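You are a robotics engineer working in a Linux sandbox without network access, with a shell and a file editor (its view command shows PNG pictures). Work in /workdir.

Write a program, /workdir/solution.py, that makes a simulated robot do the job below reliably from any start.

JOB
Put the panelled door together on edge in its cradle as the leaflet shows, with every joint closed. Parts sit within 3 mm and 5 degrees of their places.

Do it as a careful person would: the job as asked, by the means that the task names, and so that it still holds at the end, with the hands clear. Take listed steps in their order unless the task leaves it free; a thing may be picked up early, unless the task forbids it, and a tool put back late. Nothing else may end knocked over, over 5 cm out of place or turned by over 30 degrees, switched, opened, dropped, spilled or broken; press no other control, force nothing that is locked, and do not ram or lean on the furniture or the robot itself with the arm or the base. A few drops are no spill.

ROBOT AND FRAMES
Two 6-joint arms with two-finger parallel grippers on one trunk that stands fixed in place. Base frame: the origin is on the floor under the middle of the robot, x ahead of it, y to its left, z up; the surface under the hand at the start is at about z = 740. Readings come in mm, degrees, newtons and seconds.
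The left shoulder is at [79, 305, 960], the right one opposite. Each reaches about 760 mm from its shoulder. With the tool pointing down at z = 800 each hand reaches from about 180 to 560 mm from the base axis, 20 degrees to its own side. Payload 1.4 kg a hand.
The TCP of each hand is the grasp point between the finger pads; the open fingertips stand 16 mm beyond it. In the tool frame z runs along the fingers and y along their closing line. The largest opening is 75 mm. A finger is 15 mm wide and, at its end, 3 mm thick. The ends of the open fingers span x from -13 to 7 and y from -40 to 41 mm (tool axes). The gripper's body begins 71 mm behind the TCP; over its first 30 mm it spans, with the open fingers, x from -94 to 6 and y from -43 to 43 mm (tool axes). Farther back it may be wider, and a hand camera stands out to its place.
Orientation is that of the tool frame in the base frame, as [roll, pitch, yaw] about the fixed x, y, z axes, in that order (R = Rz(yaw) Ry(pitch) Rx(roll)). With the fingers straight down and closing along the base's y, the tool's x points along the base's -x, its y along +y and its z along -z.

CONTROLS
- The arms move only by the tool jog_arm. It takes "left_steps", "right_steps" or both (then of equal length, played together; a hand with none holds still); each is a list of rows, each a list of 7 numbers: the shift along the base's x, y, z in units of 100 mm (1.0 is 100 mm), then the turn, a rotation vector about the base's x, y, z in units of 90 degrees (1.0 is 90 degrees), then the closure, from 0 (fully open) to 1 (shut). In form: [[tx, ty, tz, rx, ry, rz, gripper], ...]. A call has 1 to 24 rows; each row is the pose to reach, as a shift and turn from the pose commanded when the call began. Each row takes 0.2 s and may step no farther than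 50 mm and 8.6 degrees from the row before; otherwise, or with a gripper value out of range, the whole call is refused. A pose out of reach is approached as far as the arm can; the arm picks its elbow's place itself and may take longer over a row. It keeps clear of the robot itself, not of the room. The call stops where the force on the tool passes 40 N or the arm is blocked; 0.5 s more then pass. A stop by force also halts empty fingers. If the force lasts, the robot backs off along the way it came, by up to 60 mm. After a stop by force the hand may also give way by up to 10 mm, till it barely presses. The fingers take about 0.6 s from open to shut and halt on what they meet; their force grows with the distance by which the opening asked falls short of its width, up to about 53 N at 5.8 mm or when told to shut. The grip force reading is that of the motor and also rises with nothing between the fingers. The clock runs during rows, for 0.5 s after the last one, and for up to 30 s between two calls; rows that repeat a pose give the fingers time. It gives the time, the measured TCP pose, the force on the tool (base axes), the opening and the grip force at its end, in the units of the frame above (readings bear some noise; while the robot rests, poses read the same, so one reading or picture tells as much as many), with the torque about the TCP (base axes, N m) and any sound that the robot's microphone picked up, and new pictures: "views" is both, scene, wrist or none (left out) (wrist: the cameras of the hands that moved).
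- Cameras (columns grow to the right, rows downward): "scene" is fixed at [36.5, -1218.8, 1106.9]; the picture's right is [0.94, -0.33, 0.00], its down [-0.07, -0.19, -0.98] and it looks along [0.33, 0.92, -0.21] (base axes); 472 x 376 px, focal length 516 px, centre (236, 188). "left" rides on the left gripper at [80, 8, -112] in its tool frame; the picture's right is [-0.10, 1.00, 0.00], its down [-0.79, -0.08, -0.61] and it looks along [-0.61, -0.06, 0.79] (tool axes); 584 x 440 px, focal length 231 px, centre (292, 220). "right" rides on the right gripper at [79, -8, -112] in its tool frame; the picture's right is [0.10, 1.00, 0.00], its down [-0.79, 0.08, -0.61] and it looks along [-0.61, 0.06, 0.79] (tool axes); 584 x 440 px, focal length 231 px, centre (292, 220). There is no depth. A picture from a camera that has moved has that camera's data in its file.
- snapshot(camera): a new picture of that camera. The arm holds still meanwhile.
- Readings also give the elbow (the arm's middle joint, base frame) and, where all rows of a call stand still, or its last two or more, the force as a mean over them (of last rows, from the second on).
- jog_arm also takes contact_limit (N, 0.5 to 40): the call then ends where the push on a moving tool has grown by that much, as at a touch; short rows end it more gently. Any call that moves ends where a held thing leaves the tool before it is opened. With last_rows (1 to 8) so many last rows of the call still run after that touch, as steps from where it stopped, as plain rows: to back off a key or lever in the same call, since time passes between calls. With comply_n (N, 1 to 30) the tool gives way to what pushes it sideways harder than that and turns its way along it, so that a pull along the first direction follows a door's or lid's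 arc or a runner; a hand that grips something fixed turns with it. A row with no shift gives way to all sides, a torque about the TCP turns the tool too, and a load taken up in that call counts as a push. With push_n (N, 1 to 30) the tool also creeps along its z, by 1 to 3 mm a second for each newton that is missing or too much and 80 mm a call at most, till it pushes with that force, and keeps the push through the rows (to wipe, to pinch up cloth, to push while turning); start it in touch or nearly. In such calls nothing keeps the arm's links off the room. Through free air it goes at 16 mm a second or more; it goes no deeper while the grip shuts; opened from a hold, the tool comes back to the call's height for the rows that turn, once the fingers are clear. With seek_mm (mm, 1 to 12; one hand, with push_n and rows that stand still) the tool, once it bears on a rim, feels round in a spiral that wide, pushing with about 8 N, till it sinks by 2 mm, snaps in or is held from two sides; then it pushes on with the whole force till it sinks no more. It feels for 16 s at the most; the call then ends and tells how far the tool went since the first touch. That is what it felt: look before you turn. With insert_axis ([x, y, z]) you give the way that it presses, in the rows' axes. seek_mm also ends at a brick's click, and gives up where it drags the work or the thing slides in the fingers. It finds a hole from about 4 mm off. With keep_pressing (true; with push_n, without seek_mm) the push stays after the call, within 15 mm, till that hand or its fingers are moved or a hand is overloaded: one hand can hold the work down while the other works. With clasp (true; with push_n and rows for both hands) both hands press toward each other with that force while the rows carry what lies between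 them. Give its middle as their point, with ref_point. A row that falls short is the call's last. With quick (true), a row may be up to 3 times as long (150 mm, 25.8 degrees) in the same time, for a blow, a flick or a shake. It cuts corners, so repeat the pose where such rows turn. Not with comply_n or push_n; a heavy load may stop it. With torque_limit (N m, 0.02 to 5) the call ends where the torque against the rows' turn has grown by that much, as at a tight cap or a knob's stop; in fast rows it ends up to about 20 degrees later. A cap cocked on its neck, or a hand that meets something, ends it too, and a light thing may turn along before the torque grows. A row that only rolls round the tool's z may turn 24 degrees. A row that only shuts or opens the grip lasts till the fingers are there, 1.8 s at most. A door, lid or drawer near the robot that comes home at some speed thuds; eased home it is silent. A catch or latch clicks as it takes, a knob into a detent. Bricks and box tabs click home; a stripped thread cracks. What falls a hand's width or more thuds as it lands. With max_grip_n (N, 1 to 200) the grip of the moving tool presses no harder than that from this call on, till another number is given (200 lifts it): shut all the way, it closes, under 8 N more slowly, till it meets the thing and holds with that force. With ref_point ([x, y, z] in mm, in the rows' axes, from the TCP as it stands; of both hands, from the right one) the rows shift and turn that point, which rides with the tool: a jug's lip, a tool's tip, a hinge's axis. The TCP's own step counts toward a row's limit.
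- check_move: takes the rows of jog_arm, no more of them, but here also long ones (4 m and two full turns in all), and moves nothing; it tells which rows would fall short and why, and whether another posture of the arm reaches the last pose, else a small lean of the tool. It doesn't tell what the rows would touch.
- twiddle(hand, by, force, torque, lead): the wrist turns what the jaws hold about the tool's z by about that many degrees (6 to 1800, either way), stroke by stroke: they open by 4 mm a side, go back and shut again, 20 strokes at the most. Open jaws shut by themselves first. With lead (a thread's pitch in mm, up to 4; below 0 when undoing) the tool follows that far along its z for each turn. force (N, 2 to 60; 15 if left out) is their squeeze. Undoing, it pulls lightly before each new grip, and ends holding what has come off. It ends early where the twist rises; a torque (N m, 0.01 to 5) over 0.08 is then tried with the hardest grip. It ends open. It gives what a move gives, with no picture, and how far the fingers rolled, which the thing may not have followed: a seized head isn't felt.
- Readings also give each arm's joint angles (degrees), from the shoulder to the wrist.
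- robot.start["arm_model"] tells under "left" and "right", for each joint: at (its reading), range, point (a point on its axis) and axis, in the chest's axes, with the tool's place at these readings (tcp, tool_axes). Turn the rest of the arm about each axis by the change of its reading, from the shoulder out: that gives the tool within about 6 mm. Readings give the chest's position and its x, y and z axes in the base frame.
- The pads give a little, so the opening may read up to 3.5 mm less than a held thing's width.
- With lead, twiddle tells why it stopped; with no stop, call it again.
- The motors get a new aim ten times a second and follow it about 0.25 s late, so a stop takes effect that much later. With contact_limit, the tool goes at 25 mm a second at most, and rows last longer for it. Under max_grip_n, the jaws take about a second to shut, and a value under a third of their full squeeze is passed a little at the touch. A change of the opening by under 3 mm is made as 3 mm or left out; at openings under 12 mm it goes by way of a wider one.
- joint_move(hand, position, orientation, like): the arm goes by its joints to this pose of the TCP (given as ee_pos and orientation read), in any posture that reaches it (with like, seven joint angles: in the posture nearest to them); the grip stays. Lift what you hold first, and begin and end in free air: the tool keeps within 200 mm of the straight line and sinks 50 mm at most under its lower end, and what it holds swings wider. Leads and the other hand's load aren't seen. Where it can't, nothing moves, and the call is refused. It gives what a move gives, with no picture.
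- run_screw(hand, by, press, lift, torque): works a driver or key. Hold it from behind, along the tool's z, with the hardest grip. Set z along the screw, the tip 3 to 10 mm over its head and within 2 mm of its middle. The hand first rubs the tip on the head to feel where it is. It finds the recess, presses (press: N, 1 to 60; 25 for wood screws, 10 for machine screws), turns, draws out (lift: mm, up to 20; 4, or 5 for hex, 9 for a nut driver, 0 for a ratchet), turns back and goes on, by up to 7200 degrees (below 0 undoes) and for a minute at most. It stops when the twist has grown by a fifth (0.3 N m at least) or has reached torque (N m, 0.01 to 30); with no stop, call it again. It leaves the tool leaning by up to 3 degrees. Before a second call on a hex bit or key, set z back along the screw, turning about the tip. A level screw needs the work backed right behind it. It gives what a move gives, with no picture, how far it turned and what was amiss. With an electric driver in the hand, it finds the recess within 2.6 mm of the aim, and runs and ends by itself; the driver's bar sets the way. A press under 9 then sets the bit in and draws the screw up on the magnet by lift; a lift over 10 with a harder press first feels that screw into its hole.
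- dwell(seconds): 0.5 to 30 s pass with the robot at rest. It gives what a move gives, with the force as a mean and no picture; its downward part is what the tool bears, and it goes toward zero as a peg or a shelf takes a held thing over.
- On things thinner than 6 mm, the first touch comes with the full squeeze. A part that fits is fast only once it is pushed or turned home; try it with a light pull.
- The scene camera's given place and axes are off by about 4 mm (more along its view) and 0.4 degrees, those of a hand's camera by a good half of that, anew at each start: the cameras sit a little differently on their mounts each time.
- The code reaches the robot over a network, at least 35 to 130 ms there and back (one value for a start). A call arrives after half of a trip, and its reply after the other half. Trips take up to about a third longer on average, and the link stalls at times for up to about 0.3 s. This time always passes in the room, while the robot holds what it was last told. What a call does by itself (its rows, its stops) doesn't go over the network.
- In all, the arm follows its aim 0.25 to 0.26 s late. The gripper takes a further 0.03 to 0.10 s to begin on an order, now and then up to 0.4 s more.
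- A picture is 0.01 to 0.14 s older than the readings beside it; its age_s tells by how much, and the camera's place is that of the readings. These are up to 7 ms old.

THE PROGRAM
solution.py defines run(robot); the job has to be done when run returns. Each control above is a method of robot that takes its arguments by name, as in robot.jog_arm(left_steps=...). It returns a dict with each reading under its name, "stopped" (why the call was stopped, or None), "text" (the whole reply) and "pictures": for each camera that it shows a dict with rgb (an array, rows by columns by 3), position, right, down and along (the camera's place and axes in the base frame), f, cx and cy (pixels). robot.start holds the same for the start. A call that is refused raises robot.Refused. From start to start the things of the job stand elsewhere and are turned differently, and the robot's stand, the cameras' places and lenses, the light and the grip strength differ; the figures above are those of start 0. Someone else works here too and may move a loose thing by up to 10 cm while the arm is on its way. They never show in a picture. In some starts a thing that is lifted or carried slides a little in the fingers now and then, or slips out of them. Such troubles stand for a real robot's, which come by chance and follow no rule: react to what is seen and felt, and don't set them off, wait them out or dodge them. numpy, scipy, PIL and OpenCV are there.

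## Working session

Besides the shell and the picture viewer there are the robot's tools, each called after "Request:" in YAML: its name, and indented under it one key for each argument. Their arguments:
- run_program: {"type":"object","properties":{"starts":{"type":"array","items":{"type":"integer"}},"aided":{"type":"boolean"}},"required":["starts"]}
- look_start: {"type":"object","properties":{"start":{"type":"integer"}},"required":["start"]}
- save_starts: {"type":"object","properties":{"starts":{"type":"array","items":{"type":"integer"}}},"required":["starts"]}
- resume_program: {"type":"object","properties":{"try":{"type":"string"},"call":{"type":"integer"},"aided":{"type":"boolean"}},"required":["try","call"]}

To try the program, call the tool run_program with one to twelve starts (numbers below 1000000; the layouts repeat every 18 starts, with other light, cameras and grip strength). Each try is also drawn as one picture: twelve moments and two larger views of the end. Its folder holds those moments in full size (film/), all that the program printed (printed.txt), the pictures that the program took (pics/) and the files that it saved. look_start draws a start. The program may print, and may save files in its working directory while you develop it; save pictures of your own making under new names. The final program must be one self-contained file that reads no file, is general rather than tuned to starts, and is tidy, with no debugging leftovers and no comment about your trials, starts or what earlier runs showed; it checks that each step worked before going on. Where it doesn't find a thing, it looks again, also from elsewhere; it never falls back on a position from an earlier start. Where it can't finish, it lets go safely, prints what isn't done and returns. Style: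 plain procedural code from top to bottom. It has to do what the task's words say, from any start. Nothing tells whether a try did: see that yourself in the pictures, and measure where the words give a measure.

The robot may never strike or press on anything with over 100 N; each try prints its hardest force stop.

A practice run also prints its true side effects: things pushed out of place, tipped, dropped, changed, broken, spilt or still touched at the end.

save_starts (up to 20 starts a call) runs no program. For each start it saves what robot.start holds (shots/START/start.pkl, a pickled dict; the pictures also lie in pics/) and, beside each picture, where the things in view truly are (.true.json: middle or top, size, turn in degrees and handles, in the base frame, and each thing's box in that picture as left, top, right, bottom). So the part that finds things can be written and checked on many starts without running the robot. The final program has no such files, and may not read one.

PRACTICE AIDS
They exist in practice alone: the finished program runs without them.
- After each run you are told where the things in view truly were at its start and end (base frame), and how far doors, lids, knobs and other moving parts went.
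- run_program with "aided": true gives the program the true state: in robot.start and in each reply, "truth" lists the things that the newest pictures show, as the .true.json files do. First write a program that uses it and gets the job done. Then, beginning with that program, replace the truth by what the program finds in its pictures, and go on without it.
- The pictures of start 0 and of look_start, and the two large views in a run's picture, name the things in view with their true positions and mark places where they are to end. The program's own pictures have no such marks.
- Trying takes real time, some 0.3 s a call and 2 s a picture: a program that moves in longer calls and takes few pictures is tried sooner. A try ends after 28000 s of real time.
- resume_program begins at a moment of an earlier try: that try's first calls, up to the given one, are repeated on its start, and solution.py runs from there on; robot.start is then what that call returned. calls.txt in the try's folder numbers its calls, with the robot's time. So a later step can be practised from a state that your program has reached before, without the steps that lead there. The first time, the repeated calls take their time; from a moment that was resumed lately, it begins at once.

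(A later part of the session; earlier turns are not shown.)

```bash
cd /workdir; cat src/e_find.py
```

```text
# ---------------------------------------------------------------- finding things, and following them

CELL = 3.0
GRID = np.stack(np.meshgrid(np.arange(120, 840, CELL), np.arange(-600, 760, CELL), [TABLE]), -1)[:, :, 0]
POOR_FIT = {"cradle": 0.4, "bottom stile": 0.36, "top stile": 0.36, "rail": 0.28, "muntin": 0.28, "panel": 0.2,
            "holder": 0.3, "leaflet": 0.15}
SHAPES = {  # stuff, height, width, length, yaws, least score, least quality, the things that have this footprint
    "cradle": ("wood", 12, 80, 340, range(-24, 25, 4), 0.45, 0.56, ("cradle",)),
    "stile": ("wood", 35, 20, 280, range(0, 180, 3), 0.55, 0.58, STILES),
    "holder": ("wood", 24, 96, 130, range(-90, 90, 6), 0.6, 0.42, ("holder",)),
    "stick": ("wood", 19, 34, 172, range(0, 180, 5), 0.55, 0.33, STICKS),
    "leaflet": ("paper", 40, 40, 420, range(-28, 29, 4), 0.45, 0.4, ("leaflet",)),
}
SURVEY = ((245, 430, 12, 5), (310, 330, 0, 30), (340, 130, -10, 42), (260, 150, -10, 6))


def blank_view(S, hand):
    arm = S.arms[hand]
    return {**arm.lens, "hand": hand, "mask": gripper_mask(hand, arm.width, arm.lens["shape"])}


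def take_view(S, hand):
    """A new picture, with the arm's posture at that moment."""
    picture = S.robot.snapshot(camera=hand)["pictures"][hand]
    note_posture(S, hand, ik(hand, camera_pose(picture) @ inv(S.arms[hand].mount)))
    rgb = np.asarray(picture["rgb"], np.float32)
    return {**blank_view(S, hand), "rgb": rgb, "light": (rgb / 255) ** GAMMA}


def stuff_maps(S, view):
    """How much each pixel looks like wood and like paper, judged against the green table top."""
    rgb = cv2.GaussianBlur(view["rgb"], (0, 0), 0.6)
    redness = (rgb[..., 0] - rgb[..., 1]) / (rgb.sum(-1) + 30)
    X = apply(inv(camera_state(S, view)[0]), GRID[40:-40:3, 35:-40:3])
    values, seen = sample(view, np.dstack([redness, rgb]), X)
    values = values[seen] if seen.sum() > 30 else np.dstack([redness, rgb]).reshape(-1, 4)
    red, _, _, blue = np.median(values[values[:, 0] <= np.percentile(values[:, 0], 55)], 0)
    wood = np.clip((redness - red) / max(-red, 0.03) / 0.35 - 1.6, 0, 1)
    paper = np.clip(rgb[..., 2] / blue / 0.25 - 5, 0, 1) * np.clip((rgb[..., 2] / (rgb[..., 0] + 1) - 0.66) / 0.08, 0, 1)
    paper = cv2.morphologyEx(paper * wood, cv2.MORPH_CLOSE, np.ones((9, 9), np.uint8))
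    return {"wood": wood.astype(np.float32), "paper": paper.astype(np.float32)}


def footprints(S, view, stuff, height):
    """For each cell of the table, whether that stuff shows over it both low and high; a half where it is hidden."""
    if stuff not in view:
        view.update(stuff_maps(S, view))
    C = camera_state(S, view)[0]
    X = apply(inv(C), GRID + np.multiply.outer((1, height), EZ)[:, None, None])
    values, seen = sample(view, view[stuff], X)
    seen &= (GRID[..., 0] - STAND[1]) * (C[2, 3] - STAND[5]) > (STAND[1] - C[0, 3]) * (STAND[5] - TABLE)
    cells = np.where(seen & (np.abs(X[..., :2]).max(-1) < 1.5 * X[..., 2]), values, np.float32(0.5)).min(0)
    for name in [name for name, thing in S.things.items() if not thing.hand and name not in S.missing | {"leaflet"}]:
        model = MODELS[KINDS[name]]
        corners = np.stack(np.meshgrid(*zip(model["low"][0] - 3, model["high"][0] + 3)), -1).reshape(-1, 3)
        outline = (apply(where(S, name), corners) - GRID[0, 0])[:, :2] / CELL
        cv2.fillConvexPoly(cells, cv2.convexHull(np.round(outline).astype(np.int32)), 0)
    return cells


def rectangles(cells, width, length, yaws, shaded):
    """Poses on the table, best first, where a rectangle (width along x) is filled and its margins are free.

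    With shaded, one long side may be filled too, since the thing hides the table there."""
    w, h = round(width / CELL), round(length / CELL)
    middle, found = np.array(cells.shape[1::-1]) / 2, []
    for yaw in yaws:
        R = rot(yaw * EZ)[:2, :2]
        size = (np.abs(R.T) @ middle * 2).astype(int) + (w, h)
        sums = cv2.integral(cv2.warpAffine(cells, np.c_[R, middle - R @ size / 2], tuple(size.tolist()), borderValue=0.5,
                                           flags=cv2.INTER_LINEAR | cv2.WARP_INVERSE_MAP), sdepth=cv2.CV_32F)

        def mean(x0, x1, y0, y1):
            a, b, c, d = (sums[y + 5:y - h - 6, x + 5:x - w - 6] for y in (y0, y1) for x in (x0, x1))
            return (a + d - b - c) / ((x1 - x0) * (y1 - y0))

        sides, ends = (mean(-5, -1, 0, h), mean(w + 1, w + 5, 0, h)), (mean(0, w, -5, -1), mean(0, w, h + 1, h + 5))
        score = mean(0, w, 0, h) - (np.minimum(*sides) * 0.7 if shaded else sum(sides) * 0.45) - 0.35 * sum(ends)
        peaks = np.argwhere((score > 0.42) & (score == cv2.dilate(score, np.ones((9, 9), np.uint8))))[:20]
        found += [(score[i, j], yaw, GRID[0, 0, :2] + CELL * (middle + R @ ((j + 4.5 + w / 2, i + 4.5 + h / 2) - size / 2)))
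                  for i, j in peaks]
    kept = []
    for score, yaw, place in sorted(found, key=lambda f: -f[0]):
        if all(np.any(np.abs(apply(inv(T), (*place, TABLE))[:2]) > (width / 2 + 10, length / 2)) for _, T in kept):
            kept.append((score, pose(rot(yaw * EZ), (*place, TABLE))))
    return kept[:4]


def groove_shade(S, view, name, face):
    """How much darker the middle line of a part's narrow face is than its flanks; NaN if the view doesn't tell."""
    model, C = MODELS[KINDS[name]], camera_state(S, view)[0]
    half, T = model["high"][0], inv(C) @ where(S, name)
    along = np.cross(EX, face)
    X = apply(T, face * half + np.linspace(-0.9, 0.9, 30)[:, None] * along * half + np.array([0, -6.6, 6.6])[:, None, None] * EX)
    values, seen = sample(view, view["light"], X)
    uv = project(view, X)
    step = uv[0, -1] - uv[0, 0]
    apart = np.abs((uv[1] - uv[2]) @ (step[1], -step[0])) / np.linalg.norm(step)
    clear = cast(scene_from(S, view, C), X[0] / X[0, :, 2:])[0] > X[0, :, 2] - 1
    use = seen.all(0) & clear & (apart > 3.2)
    if use.sum() < 8:
        return np.nan
    shade = np.log(values[:, use].sum(-1) + 0.01)
    return np.median(np.minimum(shade[1], shade[2]) - shade[0])


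def guess(S, view, places):
    """Fits things that a view shows near these poses. Gives the quality of the fit, and the state with them in it."""
    trial = fork(S)
    trial.things = {name: thing for name, thing in S.things.items() if name not in S.missing}
    (first, T), *others = places.items()
    C, rows = camera_state(S, view)
    centre, ray = pose(None, T[:3, 3]), T[:3, 3] - C[:3, 3]
    rows = adjoint(inv(centre)) @ rows
    rows[:3] -= np.outer(ray / ray[2], rows[2])
    rows[3:5] = 0
    define(trial, first, T, (5, 5, 0.15, 0.1, 0.1, 3), adjoint(centre) @ rows)
    for name, T in others:
        define(trial, name, T, (0.7, 0.7, 0.2, 0.4, 0.4, 0.4), thing_state(trial, first)[1])
    trial.x, trial.P, seen = fit(trial, view, list(places), 20)
    count = sum(n for n, _ in seen.values())
    return sum(n * quality for n, quality in seen.values()) / (count + 6), trial


def layouts(S, shape, name, T):
    """Poses of the things that make a footprint at T, turned as little as may be from how they were."""
    rest = {"stile": pose(None, 18 * EZ), "leaflet": pose(rot(30 * EY), -20 * EX),
            "stick": pose(rot(90 * EX) @ rot(90 * EZ), 10 * EZ)}.get(shape, pose())
    if name in S.things and (T @ rest)[:3, 1] @ where(S, name)[:3, 1] < 0:
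        T = T @ pose(rot(180 * EZ))
    standing = {panel: T @ pose(None, (x, 0, 83)) for panel, x in zip(PANELS, (-26, 26)) if panel in S.in_holder}
    return {name: T @ rest, **(standing if shape == "holder" else {})}


def discover(S, view):
    """Searches a picture for the things that are missing."""
    for shape, (stuff, height, width, length, yaws, least_score, least_quality, names) in SHAPES.items():
        if not S.missing & set(names):
            continue
        for score, T in rectangles(footprints(S, view, stuff, height), width, length, yaws, shape in ("holder", "leaflet")):
            wanted = {KINDS[name]: name for name in names[::-1] if name in S.missing and score > least_score}
            found = [(*guess(S, view, layouts(S, shape, name, T)), name) for name in wanted.values()]
            if shape == "stile":
                found = [(quality, trial, name) for quality, trial, name in found
                         if (groove_shade(trial, view, name, EZ) - 0.25) * (1 if name == "bottom stile" else -1) > 0]
            quality, trial, _ = max(found, key=lambda f: f[0], default=(0, None, None))
            if quality > least_quality:
                S.things, S.x, S.P = {**S.things, **trial.things}, trial.x, trial.P
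                S.missing = S.missing - set(trial.things)
                S.left_end = max(S.left_end, *(corners(S, name)[:, 1].max() + 80 for name in S.things if name != "leaflet"), 0)


def refit(S, view, name, moves, sigma):
    """Tries a thing at other places, moved in its own axes, and keeps one that fits the picture clearly better."""
    least = max(view["seen"].get(name, (0, 0))[1], POOR_FIT[KINDS[name]] + 0.06) + 0.06
    found = []
    for M in moves:
        trial = fork(S)
        trial.things[name] = SimpleNamespace(T=S.things[name].T @ M, hand=S.things[name].hand)
        loosen(trial, name, sigma, where(trial, name))
        trial.x, trial.P, seen = fit(trial, view, [name], 20)
        count, quality = seen.get(name, (0, 0))
        found.append((count * (quality - least), (count, quality), trial))
    gain, seen, trial = max(found, key=lambda f: f[0])
    if gain > 2:
        S.things, S.x, S.P, view["seen"][name] = trial.things, trial.x, trial.P, seen
        view["lost"].pop(name, None)


def check_grip(S, view, name):
    """Finds a held part anew if it has slid in the fingers."""
    G = grip_of(S, name)
    closing, along = np.abs(G[:3, 1]).round(), EY if name in STILES else EZ
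    shifts = [s * along for s in (-24, -12, 0, 12, 24)] + [s * np.cross(closing, along) for s in (-10, 10)]
    turns = [turned(pose(), angle * closing, G[:3, 3]) for angle in (-25, -16, -8, 8, 16, 25)]
    refit(S, view, name, [*pose(None, np.array(shifts)), *turns], np.r_[4 - 3.8 * closing, 0.3 + 3 * closing])


def look(S, hand):
    """Takes a picture, fits the known things to it and searches it for the missing ones.

    The view tells how well each thing was seen, and which were not where they should be."""
    view = take_view(S, hand)
    for name, thing in S.things.items():
        if thing.hand:
            loosen(S, name, (0.4, 0.05, 0.4, 0.15, 0.5, 0.15), hand_pose(S, thing.hand))
        elif name != "cradle" and name not in S.done:
            loosen(S, name, (0.15, 0.15, 0.03, 0.02, 0.02, 0.05))
    view["seen"], view["lost"] = {}, {}
    for _ in range(3):
        names = [name for name in S.things if name not in {*S.missing, *view["lost"], "leaflet"}]
        x, P, seen = fit(S, view, names) if names else (S.x, S.P, {})
        lost = {name: count for name, (count, quality) in seen.items() if count > 14 and quality < POOR_FIT[KINDS[name]]}
        view["lost"].update(lost)
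        if not lost:
            S.x, S.P, view["seen"] = x, P, seen
            break
    for name in {arm.holds for arm in S.arms.values()} - {None}:
        if name in view["lost"] or view["seen"].get(name, (0, 1))[1] < POOR_FIT[KINDS[name]] + 0.25:
            check_grip(S, view, name)
    for name in STILES + STICKS + ("holder",):
        if view["lost"].get(name, 0) > 30 and name not in S.done and not S.things[name].hand:
            S.missing = S.missing | {name} | (S.in_holder if name == "holder" else set())
    discover(S, view)
    return view


def park(S, hand):
    q = solve(S, hand, tool((235, SIDE[hand] * 490, 1020), SIDE[hand] * 48, 15))
    if np.abs(q - S.arms[hand].q).max() > 5:
        travel(S, hand, q)


def park_both(S):
    try:
        park(S, "left")
    except NoWay:
        pass
    for hand in ("right", "left"):
        park(S, hand)


def survey(S):
    """Looks over the table with both hands till all things are found."""
    park_both(S)
    for shift in (0, 70, -30):
        for hand in HANDS:
            for x, y, yaw, tilt in SURVEY:
                T = tool((x + shift / 2, SIDE[hand] * (y + shift), 1015), SIDE[hand] * (yaw + shift / 4), tilt + abs(shift) / 8)
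                travel(S, hand, solve(S, hand, T))
                look(S, hand)
            park(S, hand)
        if not S.missing:
            break
    S.missing -= {"leaflet"}
    if S.missing:
        raise Trouble("I can't find the " + " and the ".join(sorted(S.missing)))


def viewpoints(S, hand, points, near, far, faces=None, avoid=()):
    """Postures from which the hand's camera sees these points, best first, with their costs."""
    arm, rng, n = S.arms[hand], np.random.default_rng(S.looks), 12000
    S.looks += 1
    R = Rot.from_euler("ZYZ", rng.uniform((-130, 75, -100), (130, 180, 100), (n, 3)), degrees=True).as_matrix()
    ray = np.c_[rng.uniform((-0.7, -0.75), (0.7, -0.2), (n, 2)), np.ones(n)]
    distance, centre = rng.uniform(near, far, n), points.mean(0)
    T = pose(R, centre - (R @ apply(arm.mount, ray * (distance / np.linalg.norm(ray, axis=1))[:, None])[..., None])[..., 0])
    Q = solve(S, hand, T)
    good = (leeway(Q) > 7) & (T[:, 2, 3] > TABLE + 50)
    if not good.any():
        return []
    Q, C, distance = Q[good], T[good] @ arm.mount, distance[good]
    view = blank_view(S, hand)
    X = apply(inv(C), points)
    seen = sample(view, np.zeros(view["mask"].shape, np.float32), X)[1] & (np.abs(X[..., :2]).max(-1) < X[..., 2])
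    toward = (C[:, :3, 3] - centre) / distance[:, None]
    cost = distance / 70 + np.linalg.norm((Q - arm.q) * JOINT_WEIGHT, axis=1) / 70
    if faces is not None:
        cost += 8 * (1 - (toward @ faces.T).max(1))
    boxes, balls, found = obstacles(S, hand, extra=avoid), carried_balls(S, hand), []
    order = np.argsort(cost + 8 * (1 - seen.mean(1)))
    order = order[clearance(S, hand, Q[order], balls[balls[:, 3] > 20], boxes) > 24][:300]
    rooms = ((k, clearance(S, hand, Q[k], balls, boxes)[0]) for k in order)
    for k, room in islice(((k, room) for k, room in rooms if room > 24), 50):
        clear = cast(scene_from(S, view, C[k]), X[k] / X[k, :, 2:])[0] > X[k, :, 2] - 4
        found.append((cost[k] + 8 * (1 - np.mean(seen[k] & clear)) + max(45 - room, 0) / 25, hand, Q[k]))
    return sorted(found, key=lambda f: f[0])


def go_look(S, hands, points, near, far, faces=None, avoid=()):
    """Looks at the points with the hand that sees them best."""
    options = sorted((option for hand in hands for option in viewpoints(S, hand, points, near, far, faces, avoid)),
                     key=lambda option: option[0])
    for _, hand, q in options[:4]:
        try:
            travel(S, hand, q)
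        except NoWay:
            continue
        return look(S, hand)
    raise NoWay("there is no place to look from")


def corners(S, name):
    model = MODELS[KINDS[name]]
    return apply(where(S, name), np.stack(np.meshgrid(*zip(model["low"][0], model["high"][0])), -1).reshape(-1, 3))


def find_missing(S):
    """Looks for things that have been moved, first around their last places."""
    for near in (200, 280, 340):
        for name in sorted(S.missing - set(PANELS)):
            if name in S.missing:
                around = np.array([(x, y, 0) for x in (-70, 70) for y in (-70, 70)])
                points = (corners(S, name)[:, None] + around).reshape(-1, 3)
                go_look(S, HANDS, np.maximum(points, (0, -np.inf, TABLE)), near, near + 120, EZ[None])
    if S.missing:
        survey(S)


def inspect(S, name):
    """Looks at a lying stick from the side to find its groove. Tells how much more it looks like a muntin than a rail."""
    for _ in range(5):
        find_missing(S)
        side = where(S, name)[:3, 1]
        view = go_look(S, HANDS, corners(S, name), 150, 260, 0.7 * np.array([EZ + side, EZ - side]))
        if name in view["lost"]:
            continue
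        T, rows = thing_state(S, name)
        if (camera_state(S, view)[0][:3, 3] - T[:3, 3]) @ T[:3, 1] > 0:
            T = T @ FLIPS[1]
        bare = SimpleNamespace(**{**vars(S), "missing": set(STICKS)})
        (as_muntin, _), (as_rail, trial) = (guess(bare, view, {kind: T}) for kind in ("muntin", RAILS[0]))
        shade = groove_shade(trial, view, RAILS[0], -EY)
        if max(as_muntin, as_rail) > 0.4 and np.isfinite(shade):
            define(S, name, T @ FLIPS[int(shade < 0.2)], (1, 1, 0, 0, 0, 0.3), rows)
            return as_muntin - as_rail + min(shade, 0.2)
    raise Trouble(f"I can't make out the {name}")


def swap(S, a, b):
    """Exchanges the names of two things."""
    order = np.arange(STATES)
    order[THING_AT[a]], order[THING_AT[b]] = THING_AT[b], THING_AT[a]
    S.x, S.P, S.things[a], S.things[b] = S.x[order], S.P[np.ix_(order, order)], S.things[b], S.things[a]


def sort_sticks(S):
    """Tells the muntin from the rails."""
    likeliest = max(STICKS, key=lambda name: inspect(S, name))
    find_missing(S)
    swap(S, likeliest, "muntin")
    S.sorted = True
```

```bash
cd /workdir; cat src/f_grasp.py
```

```text
# ---------------------------------------------------------------- choosing grasps

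FLIPS = [pose(rot(180 * axis)) for axis in (0 * EZ, EZ, EY, EX)]
SAME_LOOK = {"bottom stile": FLIPS[:2], "top stile": FLIPS[:2], "rail": FLIPS[::2], "muntin": FLIPS, "panel": FLIPS}
DEPTH = {"bottom stile": 22, "top stile": 18, "rail": 18, "muntin": 18, "panel": 144}
LEAN = {"bottom stile": 16}
HANDOVER_COST = 3.0
SEATS = {"bottom stile": pose(None, (0, 0, 30)), "first rail": pose(None, (0, 122, 117)),
         "second rail": FLIPS[1] @ pose(None, (0, 122, 117)), "muntin": pose(None, (0, 0, 117)),
         "first panel": pose(None, (0, 60, 117)), "second panel": pose(None, (0, -60, 117)),
         "top stile": pose(None, (0, 0, 204))}


def seat(S, name):
    return where(S, "cradle") @ SEATS[name]


def foot_of(name):
    """The middle of a part's lower end."""
    return MODELS[KINDS[name]]["low"].min(0) * EZ


def backed(T, distance):
    return T @ pose(None, (0, 0, -distance))


def withdrawn(kind, T):
    """Where a hand goes that has let go of a part in the door."""
    return backed(T, 28) if kind in ("rail", "muntin") else shifted(backed(T, 15), 30 * EZ)


@cache
def grasp_list(kind):
    """Tool poses in a part's frame, and how little each is liked."""
    if kind == "panel":
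        found = [(tool((0, y, z), yaw, tilt), abs(y) / 40 + abs(52 - z) / 30 + abs(tilt - 20) / 80)
                 for yaw in (90, -90) for tilt in range(-90, 101, 5) for y in range(-40, 41, 10) for z in (66, 52, 36, 15)]
    elif kind in ("rail", "muntin"):
        found = [(pose(rot(yaw * EZ)) @ tool((7 - np.dot((11, 16), rot(tilt * EZ)[:2, 0]), 0, z), 0, tilt),
                  abs(z + 15) / 30 + abs(tilt - 68) / 20)
                 for yaw in (0, 180) for tilt in range(45, 101, 5) for z in range(-45, 58, 14)]
    else:
        found = [(tool((0, y, z), yaw, tilt), abs(y) / 25 + abs(tilt) / 25 + z / 20)
                 for yaw in (90, -90) for tilt in range(-30, 81, 5) for y in range(-108, 109, 18) for z in (3, 10)]
    G, dislike = np.array([G for G, _ in found]), np.array([cost for _, cost in found])
    fits = gap(hand_balls(GRIP_WIDTH[kind] + 12), G, as_boxes([(MODELS[kind], pose())])) > 3
    return G[fits], dislike[fits]


def awkward(S, hand, T):
    """A cost for each run of tool poses that grows near the joints' limits; infinite beyond them."""
    room = leeway(solve(S, hand, T)).min(-1)
    return np.where(room > 2, np.maximum(18 - room, 0) ** 2 / 50, np.inf)


def clumsy(S, hand, T):
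    """A cost for each tool pose that grows as the arm nears a singular posture, where it follows badly."""
    J = jacobian(hand, solve(S, hand, T), T[:, :3, 3]) * np.repeat((0.0573, 0.1), 3)[:, None]
    return (np.maximum(0.032 - np.linalg.svd(J, compute_uv=False)[:, -1], 0) / 0.01) ** 2


def crowded(T, boxes):
    """An infinite cost for each tool pose where the gripper's bulk has no room."""
    balls = hand_balls(0)
    return np.where(gap(balls[balls[:, 3] > 5], T, boxes) > 2, 0, np.inf) if len(T) else 0


def pick_poses(T):
    return np.stack([T, backed(T, 22), backed(T, 45), shifted(T, 30 * EZ)], -3)


def all_grasps(kind):
    """The grasps under each flip of the part, and how little each is liked."""
    G, dislike = grasp_list(kind)
    return np.concatenate([flip @ G for flip in SAME_LOOK[kind]]), np.tile(dislike, len(SAME_LOOK[kind]))


def takings(S, name, hand, poses, opening):
    """The cost of each tool pose for picking a part up, and a test of whether the hand has room for it."""
    poses, boxes = pick_poses(poses), obstacles(S)

    @cache
    def has_room(k):
        return np.all(clearance(S, hand, solve(S, hand, poses[k, :3]), hand_balls(opening), boxes) > (0.5, 3, 6))

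    cost = awkward(S, hand, poses)
    cost[np.isfinite(cost)] += crowded(poses[np.isfinite(cost), 0], boxes)
    return cost, has_room


def puttings(S, name, hand, G):
    """The cost of each grasp at the part's seat, and how far over the seat each has to let go (None: no room at all)."""
    kind, goal = KINDS[name], seat(S, name)
    boxes, balls = obstacles(S, skip=name), hand_balls(GRIP_WIDTH[kind] + 10)
    ups = np.linspace(0, DEPTH[kind], 13 if kind == "panel" else 3)
    highest = ups[5] if kind == "panel" else 0

    @cache
    def height(k):
        T = shifted(goal @ G[k], ups[:, None] * EZ)
        Q = solve(S, hand, np.array([*T, *withdrawn(kind, T)]))
        going, leaving = ((leeway(Q) > 2) & (clearance(S, hand, np.nan_to_num(Q), balls, boxes) > 5)).reshape(2, -1)
        return next((up for n, up in enumerate(ups) if up <= highest and going[n:].all() and leaving[n]), None)

    entry = turned(shifted(goal, (DEPTH[kind] + 10) * EZ), -LEAN.get(kind, 0) * EY, apply(goal, foot_of(name)) + DEPTH[kind] * EZ)
    poses = np.stack([shifted(goal, highest * EZ) @ G, shifted(goal, (DEPTH[kind] + 6) * EZ) @ G, shifted(entry, 18 * EZ) @ G], 1)
    cost = awkward(S, hand, poses)
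    some = np.isfinite(cost)
    cost[some] += clumsy(S, hand, poses[some, 1]) + crowded(poses[some, 0], boxes)
    for failed in [put for other, putter, put in S.failures if (other, putter) == (name, hand)]:
        cost += 2 * np.exp(-np.linalg.norm(turn_of(G @ inv(failed)), axis=-1) / 15)
    return cost, height


def cheapest(cost, test, count):
    """Indices of the lowest costs that pass the test."""
    order = (np.unravel_index(k, cost.shape) for k in np.argsort(cost, None)[:min(500, np.isfinite(cost).sum())])
    return list(islice((index for index in order if test(*index)), count))


def stage(cost, hand, grasp, flip=pose(), height=0.0, place=None, then=None):
    """A hand's hold on a part. Either the part is passed on at a place, or it is flipped and let go at a height."""
    return SimpleNamespace(cost=cost, hand=hand, grasp=grasp, flip=flip, height=height, place=place, then=then)


@cache
def meeting_places():
    points = np.random.default_rng(0).uniform((230, -120, 950), (470, 120, 1270), (5000, 3))
    return pose(Rot.random(len(points), random_state=0).as_matrix(), points)


def passes(S, name, gives, gets, count):
    """The best ways to pass a part on, from one of the first holds to one of the second."""
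    if not gives or not gets:
        return []
    giver, getter, places, opening = gives[0].hand, gets[0].hand, meeting_places(), GRIP_WIDTH[KINDS[name]] + 18
    gives = gives[::len(gives) // 60 + 1]

    def strained(hold):
        room = np.minimum(*(leeway(ik(hold.hand, places @ backed(hold.grasp, distance))) for distance in (0, 60)))
        return hold.cost + np.where(room > 9, np.maximum(32 - room, 0) ** 2 / 250, np.inf)

    giving = np.array([strained(give) + (places[:, 2, 3] - 950) / 300 for give in gives])
    getting = np.array([strained(get) for get in gets])
    balls, boxes = hand_balls(opening), obstacles(S, skip=name)
    apart = np.array([gap(balls, np.array([get.grasp for get in gets]), as_boxes([(gripper_body(opening), give.grasp)]))
                      for give in gives])
    place = np.array([(costs + getting).argmin(1) for costs in giving])
    cost = np.take_along_axis(giving, place, 1) + getting[np.arange(len(gets)), place]
    cost += HANDOVER_COST + np.where(apart > 6, np.maximum(22 - apart, 0) / 8, np.inf)

    def has_space(i, j):
        Q, R = (solve(S, hold.hand, np.array([backed(places[place[i, j]] @ hold.grasp, d) for d in (0, 30, 60)]))
                for hold in (gives[i], gets[j]))
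        return (min(leeway(Q).min(), leeway(R).min()) > 5
                and clearance(S, giver, Q, np.vstack([balls, part_balls(name, inv(gives[i].grasp))]), boxes).min() > 30
                and clearance(S, getter, R, balls, boxes).min() > 30
                and clearance(S, getter, R, balls, as_boxes(arm_bodies(S, giver, Q[0])[1:])).min() > 30
                and clearance(S, giver, Q, balls, as_boxes(arm_bodies(S, getter, R[0])[1:])).min() > 30)

    cost[cost > cost.min(1, keepdims=True) + (np.inf if count == 1 else 1e-6)] = np.inf
    return [stage(cost[i, j], giver, gives[i].grasp, place=places[place[i, j]], then=gets[j])
            for i, j in cheapest(cost, has_space, count)]


def plan_part(S, name):
    """The first hold of the best way to bring a part to its seat, in one hand or passed on once or twice."""
    kind, holder = KINDS[name], S.things[name].hand
    flips = SAME_LOOK[kind]
    G, dislike = grasp_list(kind)
    first, first_dislike = (grip_of(S, name)[None], np.zeros(1)) if holder else all_grasps(kind)
    plans, takes, puts = [], {}, {}
    for hand in HANDS:
        put_cost, height = puttings(S, name, hand, G)
        puts[hand] = sorted((stage(put_cost[k] + dislike[k] + height(k) / 25, hand, flip @ G[k], flip, height(k))
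                             for k, in cheapest(put_cost + dislike, lambda k: height(k) is not None, 60) for flip in flips),
                            key=lambda put: put.cost)[:100]
        if holder:
            takes[hand] = [stage(0.0, hand, first[0])] * (hand == holder)
            put_cost, height = puttings(S, name, hand, inv(np.array(flips)) @ first[0])
            plans += [stage(put_cost[k] + height(k) / 25, hand, first[0], flips[k], height(k))
                      for k, in cheapest(put_cost, lambda k: hand == holder and height(k) is not None, 4)]
            continue
        take_cost, has_room = takings(S, name, hand, where(S, name) @ first, GRIP_WIDTH[kind] + 18)
        takes[hand] = [stage(take_cost[k] + first_dislike[k] / 4, hand, first[k]) for k, in cheapest(take_cost, has_room, 120)]
        cost = (take_cost + first_dislike).reshape(len(flips), -1) + put_cost
        plans += [stage(cost[f, k] + height(k) / 25, hand, flips[f] @ G[k], flips[f], height(k))
                  for f, k in cheapest(cost, lambda f, k: height(k) is not None and has_room(f * len(G) + k), 12)]
    if min((plan.cost for plan in plans), default=np.inf) > HANDOVER_COST + 1:
        plans += [plan for hand in HANDS for plan in passes(S, name, takes[hand], puts[OTHER[hand]], 1)]
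    if not plans:
        for hand in HANDS:
            middle = [stage(cost / 4, OTHER[hand], grasp) for grasp, cost in zip(*all_grasps(kind))]
            middle = [middle[k] for k in np.random.default_rng(0).permutation(len(middle))[:240]]
            onward = [plan for k in range(0, 240, 48) for plan in passes(S, name, middle[k:k + 48], puts[hand] if takes[hand] else [], 12)]
            plans += passes(S, name, takes[hand], onward, 1)
    return min(plans, key=lambda plan: plan.cost, default=None)
```

```bash
cd /workdir; cat src/g_work.py
```

```text
# ---------------------------------------------------------------- taking parts

def reach_for(S, name, hand, G, opening):
    """Brings open fingers to the pose G on a part. Tells whether the part was still in its place."""
    planned = where(S, name)
    set_fingers(S, hand, opening)
    travel(S, hand, solve(S, hand, backed(planned @ G, 45)))
    for distance in (22, 0):
        view = look(S, hand)
        if name in STICKS + STILES and not S.things[name].hand and name not in S.missing:
            along = EY if name in STILES else EZ
            refit(S, view, name, pose(None, np.outer((-18, -9, 9, 18), along)), np.r_[0.1 + 3 * along, 0.1, 0.1, 0.1])
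        if name in S.missing or np.linalg.norm((where(S, name) - planned)[:3, 3]) > 14:
            return False
        settle(S, hand, backed(where(S, name) @ G, distance), 1.5)
    return True


def close_on(S, name, hand, G):
    """Shuts a hand on a part. Tells whether the part now lies between its pads."""
    width = GRIP_WIDTH[KINDS[name]]
    if not reach_for(S, name, hand, G, width + 18):
        return False
    set_fingers(S, hand, 0)
    if not width - (7.5 if name in PANELS else 5.5) < S.arms[hand].width < width + 2.5:
        set_fingers(S, hand, width + 18)
        glide(S, hand, backed(hand_pose(S, hand), 45))
        return False
    T = hand_pose(S, hand)
    off = inv(T) @ where(S, name) @ G
    off = twist(np.r_[off[:3, 3], turn_of(off)] * (1, 0, 1, 0, 1, 0))
    define(S, name, T @ off @ inv(G), (2.5, 0.4, 2.5, 1, 1.5, 0.7), hand_state(S, hand)[1], hand, T)
    S.arms[hand].holds, S.in_holder = name, S.in_holder - {name}
    return True


def turn_holder(S, name):
    """Turns the holder a little, by pinching a panel askew, so that the panels come within reach."""
    before, options = where(S, "holder"), []
    G, dislike = all_grasps("panel")
    for angle in np.array([-24, -16, -8, 8, 16, 24]) - S.holder_turn:
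        trial, cost = fork(S), abs(angle + S.holder_turn) / 8
        for thing in S.in_holder | {"holder"}:
            define(trial, thing, turned(where(S, thing), angle * EZ, where(S, name)[:3, 3]), 0.1)
        for panel in sorted(S.in_holder):
            plan = plan_part(trial, panel)
            cost += plan.cost if plan else np.inf if panel == name else 30
            define(trial, panel, seat(S, panel), 0.1)
        poses = where(S, name) @ G
        poses[:, :3, :3] = rot(angle * EZ) @ poses[:, :3, :3]
        for hand in HANDS if np.isfinite(cost) and 4 < abs(angle) < 30 else ():
            take_cost, has_room = takings(S, name, hand, poses, 42)
            options += [(cost + take_cost[k], hand, poses[k], angle) for k, in cheapest(take_cost + dislike, has_room, 1)]
    if not options:
        raise Trouble(f"no hand can take the {name}")
    _, hand, T, angle = min(options, key=lambda option: option[0])
    park(S, OTHER[hand])
    if reach_for(S, name, hand, inv(where(S, name)) @ T, 42):
        for opening in (*range(34, 0, -6), 0, 30):
            set_fingers(S, hand, opening)
        for thing in S.in_holder | {"holder"}:
            define(S, thing, turned(where(S, thing), angle * EZ, T[:3, 3]), (5, 5, 0.2, 0.2, 0.2, 4))
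        S.missing, S.holder_turn = S.missing | S.in_holder | {"holder"}, S.holder_turn + angle
        glide(S, hand, backed(hand_pose(S, hand), 45))
        find_missing(S)
        S.holder_turn += turn_of(where(S, "holder") @ inv(before))[2] - angle


def fetch(S, name):
    """Picks a part up, unless a hand has it already. Gives the plan for it."""
    for _ in range(5):
        if not S.things[name].hand:
            find_missing(S)
        if name in S.tumbled:
            inspect(S, name)
            S.tumbled = S.tumbled - {name}
        plan = plan_part(S, name)
        if plan is None and name in S.in_holder:
            turn_holder(S, name)
            continue
        if plan is None:
            raise Trouble(f"no hand can bring the {name} to its place")
        if S.things[name].hand:
            return plan
        park(S, OTHER[plan.hand])
        if close_on(S, name, plan.hand, plan.grasp):
            glide(S, plan.hand, shifted(hand_pose(S, plan.hand), 30 * EZ))
            look(S, plan.hand)
            return plan
    raise Trouble(f"I can't get hold of the {name}")


def hand_over(S, name, plan):
    giver, taker = plan.hand, plan.then.hand
    travel(S, giver, solve(S, giver, plan.place @ grip_of(S, name)))
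    if not close_on(S, name, taker, plan.then.grasp):
        raise Trouble(f"the {taker} hand didn't get the {name}")
    S.arms[giver].holds = None
    set_fingers(S, giver, GRIP_WIDTH[KINDS[name]] + 18)
    glide(S, giver, backed(hand_pose(S, giver), 55))
    look(S, giver)
    park(S, giver)


# ---------------------------------------------------------------- mating parts

def offset(S, name, point):
    """How far a point of a part is from its place, in the door's axes."""
    return where(S, "cradle")[:3, :3].T @ (apply(where(S, name), point) - apply(seat(S, name), point))


def raised(S, name, up, aside=(0, 0)):
    return shifted(seat(S, name), where(S, "cradle")[:3, :3] @ (*aside, up))


def leaning(goal, pivot, shift, lean):
    """A part's pose, turned about its pivot and shifted from its goal, both in the goal's axes."""
    return goal @ pose(rot(lean), np.add(pivot, shift)) @ pose(None, -np.asarray(pivot, float))


def place(S, name, T, within=1.0, point=(0, 0, 0)):
    """Brings a held part through free air to a pose."""
    grip = grip_of(S, name)
    settle(S, S.things[name].hand, T @ grip, within, apply(inv(grip), point))


def press(S, name, poses, force, point):
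    """Leads a held part through poses while it pushes with a force at one of its points."""
    hand, grip = S.things[name].hand, grip_of(S, name)
    Q = postures(S, hand, [T @ grip for T in poses])
    torque = np.degrees(np.asarray(force, float) @ jacobian(hand, S.arms[hand].q, apply(where(S, name), point))[:3]) / 1000
    aims = lead(S, hand, Q)
    for share in (1, 0.8, 0.6, 0.4, 0):
        if send(S, hand, aims + share * torque / STIFFNESS) != UNREACHED:
            return
    raise NoWay(f"the {hand} hand {UNREACHED}")


def slide(S, name, T, force=(0, 0, 0), steps=4, point=(0, 0, 0)):
    press(S, name, [between(where(S, name), T, min(k / steps, 1)) for k in range(1, steps + 3)], force, point)


def bring(S, name, plan):
    """Carries a part to over its seat, and sets the other hand to watch. Gives the hands whose cameras see it."""
    hand, kind = plan.hand, KINDS[name]
    grip, half = grip_of(S, name), MODELS[kind]["high"][0, 1]
    above = leaning(seat(S, name), foot_of(name), (0, 0, DEPTH[kind] + 26), (0, -LEAN.get(kind, 0), 0))
    travel(S, hand, solve(S, hand, above @ grip))
    loosen(S, name, (2, 0.1, 2, 0.3, 2, 0.3), hand_pose(S, hand))
    look(S, hand)
    points = apply(raised(S, name, DEPTH[kind]), foot_of(name) + np.array(
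        [(x, y, z) for x in (-11, 11) for y in (-half, 0, half) for z in (-8, 2, 25)]))
    across = np.cross(EZ, points.mean(0) - camera_state(S, {"hand": hand})[0][:3, 3])
    faces = 0.9 * np.outer(BOTH, across / np.linalg.norm(across)) + 0.44 * EZ
    lowest = raised(S, name, plan.height) @ grip
    later = [body for T in (lowest, withdrawn(kind, lowest)) for body in arm_bodies(S, hand, solve(S, hand, T))]
    try:
        go_look(S, [OTHER[hand]], points, 130 + half / 3, 330, faces, later)
    except NoWay:
        return [hand]
    return [hand, OTHER[hand]]


def watch(S, eyes):
    for hand in eyes:
        look(S, hand)


def cradle_stile(S, name, eyes):
    """Leads the stile into the cradle, which has no chamfer: one edge first, against an end and a side, then upright."""
    corner = np.array([-10, 140, -18])

    def at(roll, pitch, x, y, z):
        return leaning(seat(S, name), corner, (x - 0.5, 0.5 - y, z), (-pitch, -roll, 0))

    for up in (29, 25):
        place(S, name, at(16, 3, 4.5, 8, up), 1.5, corner)
        watch(S, eyes)
    for T, force, steps in (((16, 3, 4, 8, 15), (0, 0, -1), 3), ((16, 3, 2, -2, 15.5), (0, 6, -0.5), 4),
                            ((16, -0.5, 2, -2, 15.5), (0, 5, -2), 4), ((16, 0, -2, -1, 15.5), (-2, 3, -2), 3),
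                            ((0, 0, -1, 0, 11), (-2, 1, -2), 8), ((0, 0, 0.5, 0.5, -1), (0, 0, -6), 6)):
        slide(S, name, at(*T), force, steps, corner * EZ)
    watch(S, eyes)
    return ends(S, name)[:, 2].max() < DEPTH[name] - 5


def wiggle(S, name, T, push, sway=2.5):
    """Pushes a part down toward a pose while the push circles, so that it slips off edges."""
    angles = np.arange(12) * np.pi / 3
    forces = np.c_[sway * np.cos(angles), sway * np.sin(angles), np.full(12, -push)]
    press(S, name, [T] * 14, [*forces, -push * EZ, -push * EZ], foot_of(name))


def ends(S, name):
    """How far the two ends of a part's lower edge are from their places."""
    half = min(MODELS[KINDS[name]]["high"][0, 1], 122) * (name not in STICKS)
    return np.array([offset(S, name, foot_of(name) + s * half * EY) for s in BOTH])


def poke(S, name, bias, swing):
    """Lifts a part and sets it down on its mates. Each joint takes a run-up, so that it lags alike each time."""
    hand, grip, depth = S.things[name].hand, grip_of(S, name), DEPTH[KINDS[name]]
    top = depth + (28 if name in PANELS else 11)
    rise = np.linspace(0, top - ends(S, name)[:, 2].min(), 4)[1:]
    heights = [top, top, *np.arange(top, depth + 4, -4), *(depth + np.array([3, 1, -1, -3, -5, -6, -6, -6]))]
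    poses = [shifted(where(S, name), up * EZ) for up in rise]
    poses += [leaning(seat(S, name), foot_of(name), bias[:3] + up * EZ, bias[3:]) for up in heights]
    Q = postures(S, hand, [T @ grip for T in poses])
    Q[3:5] += swing
    send(S, hand, lead(S, hand, Q))


def enter(S, name, eyes):
    """Sets a part onto its mates, and corrects the aim by where it lands. Tells whether it has gone in."""
    hand, depth, foot = S.things[name].hand, DEPTH[KINDS[name]], foot_of(name)
    swing = np.where(jacobian(hand, S.arms[hand].q, apply(where(S, name), foot))[2] > -0.01, 0.7, -0.7)
    bias, lags = np.zeros(6), []
    for k in range(7):
        poke(S, name, bias, swing)
        lags.append(np.r_[offset(S, name, foot)[:2], 0, turn_of(inv(seat(S, name)) @ where(S, name))] - bias)
        bias = -np.clip(np.mean(lags[-2:] if k > 1 else lags[-1:], 0), -8, 8)
        watch(S, eyes)
        off = ends(S, name)
        if off[:, 2].max() > depth - 3 and (np.abs(off[:, :2]).max() < 2 or off[:, 2].min() < depth - 1.5):
            wiggle(S, name, raised(S, name, depth - 4), *((7, 2.5) if name in STICKS else (4, 1.5)))
            watch(S, eyes)
        off = ends(S, name)
        if off[:, 2].max() < depth - 3 and np.abs(off[:, :2]).max() < (5 if name in STICKS else 12):
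            return True
    return False


def let_go(S, name):
    """Eases the push on a part, opens the fingers and draws the hand away."""
    hand, kind = S.things[name].hand, KINDS[name]
    arm = S.arms[hand]
    send(S, hand, [arm.q + arm.sag] * 2)
    T, rows = thing_state(S, name)
    define(S, name, T, 0.3, rows)
    arm.holds = None
    set_fingers(S, hand, GRIP_WIDTH[kind] + 14)
    send(S, hand, lead(S, hand, postures(S, hand, line(hand_pose(S, hand), withdrawn(kind, hand_pose(S, hand)), 6))))


def lower(S, name, plan, eyes):
    """Leads a part that has entered down to where the hand lets it go. Tells whether it has got there."""
    if name in PANELS:
        for up in np.linspace(DEPTH["panel"], plan.height, 5)[1:]:
            slide(S, name, raised(S, name, up), (0, 0, -0.5), 6)
            watch(S, eyes)
        return ends(S, name)[:, 2].max() < plan.height + 8
    slide(S, name, raised(S, name, -1), (0, 0, -4), 4)
    for push in (12, 18, 24):
        wiggle(S, name, raised(S, name, -1), push)
        slide(S, name, raised(S, name, 0), (0, 0, -2), 1)
        watch(S, eyes)
        if np.all(np.abs(ends(S, name)) < (3, 3, 1.5)):
            return True
    return False


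def draw_out(S, name, eyes):
    """Lifts a part straight out of its seat."""
    for pull in (0, 3, 6):
        up = DEPTH[KINDS[name]] + 8 - ends(S, name)[:, 2].min()
        if up > 5:
            slide(S, name, shifted(where(S, name), up * EZ), pull * EZ, int(up / 8) + 2)
            watch(S, eyes[:pull])


def put_in(S, name, plan):
    T, rows = thing_state(S, name)
    define(S, name, T @ plan.flip, 0, rows, plan.hand)
    S.failures.append((name, plan.hand, grip_of(S, name)))
    eyes = bring(S, name, plan)
    mate = cradle_stile if name == "bottom stile" else enter
    for _ in range(3):
        if mate(S, name, eyes) and lower(S, name, plan, eyes):
            break
        draw_out(S, name, eyes)
    else:
        raise Trouble(f"the {name} doesn't go in")
    S.failures.pop()
    let_go(S, name)
    define(S, name, seat(S, name), (0.3, 0.3, 0.3, 0.1, 0.2, 0.1), thing_state(S, "cradle")[1])
    S.done.append(name)


def check_door(S):
    """Looks at the door, and takes the parts that aren't in their seats off the list of what is done."""
    newest, doubts = S.done[-1], []
    for _ in range(3):
        loosen(S, newest, (0.3, 0.3 + (newest in PANELS), 1.5, 0.3, 0.3, 0.2))
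        view = go_look(S, HANDS, np.vstack([corners(S, name) for name in S.done]), 190, 340, np.array([(-0.8, 0, 0.6), (0.8, 0, 0.6)]))
        lifts = np.arange(5, 70 if newest in PANELS else 24, 6)[:, None] * EZ
        refit(S, view, newest, pose(None, lifts), (1, 1, 2, 1.5, 1.5, 0.5))
        for name in [name for name in S.done if name in view["lost"] and name in STICKS]:
            refit(S, view, name, [pose()], (1, 1, 0.3, 2, 2, 1))
        doubts.append({name for name in S.done if name in view["lost"] or ends(S, name)[:, 2].max() > (10 if name in PANELS else 2)})
        if not set.intersection(*doubts):
            return
    for name in set.intersection(*doubts):
        S.done.remove(name)
        if name in view["lost"]:
            lose(S, name)


# ---------------------------------------------------------------- the job

def back_off(S):
    """After some trouble: eases both arms, frees them from the work and takes the empty hands aside."""
    for hand, arm in sorted(S.arms.items(), key=lambda item: item[1].holds is not None):
        with suppress(Trouble):
            send(S, hand, [arm.q + arm.sag] * 2)
        with suppress(Trouble):
            if arm.holds is None:
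                set_fingers(S, hand, min(max(arm.width + 14, 45), 75))
            elif np.linalg.norm(offset(S, arm.holds, foot_of(arm.holds))[:2]) < 30:
                draw_out(S, arm.holds, [hand])
        with suppress(Trouble):
            move(S, hand, np.array(way_out(S, hand, arm.q)))
        with suppress(Trouble):
            look(S, hand)
            if arm.holds is None:
                park(S, hand)


def lay_down(S, hand):
    """Lays what a hand holds on a free spot of the table."""
    name, rng = S.arms[hand].holds, np.random.default_rng(0)
    balls, boxes = carried_balls(S, hand), obstacles(S, hand)
    R = Rot.from_euler("ZYZ", rng.uniform((-180, 90, -180), (180, 180, 180), (3000, 3)), degrees=True).as_matrix()
    T = pose(R, rng.uniform((250, -550, 0), (650, 550, 0), (len(R), 3)))
    T[:, 2, 3] = TABLE + 3 - (apply(T, balls[:, :3])[..., 2] - balls[:, 3]).min(1)
    T = T[np.argsort((T @ inv(grip_of(S, name)))[:, 2, 3])]
    for low in T[leeway(solve(S, hand, T)) > 8]:
        Q = solve(S, hand, shifted(low, np.array([[0], [30], [60]]) * EZ))
        if leeway(Q).min() > 5 and np.all(clearance(S, hand, Q, balls, boxes) > (1, 25, 35)):
            travel(S, hand, Q[-1])
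            glide(S, hand, low)
            let_go(S, name)
            return


def run(robot):
    S = new_state(robot)
    setbacks = 0
    while setbacks < 8 and len(S.done) < len(SEATS):
        count = len(S.done)
        try:
            if not S.sorted:
                survey(S)
                sort_sticks(S)
            name = next(name for name in (*(arm.holds for arm in S.arms.values()), *SEATS) if name and name not in S.done)
            plan = fetch(S, name)
            while plan.then:
                hand_over(S, name, plan)
                plan = plan.then
            put_in(S, name, plan)
            check_door(S)
            park_both(S)
        except (Trouble, robot.Refused) as trouble:
            print(f"Trying again: {trouble}.")
            back_off(S)
        setbacks += max(count + 1 - len(S.done), 0)
    for hand, arm in S.arms.items():
        with suppress(Trouble):
            if arm.holds:
                lay_down(S, hand)
            park(S, hand)
    left = [name for name in SEATS if name not in S.done]
    print("Not in place: " + ", ".join(left) + "." if left else "The door is together.")
```

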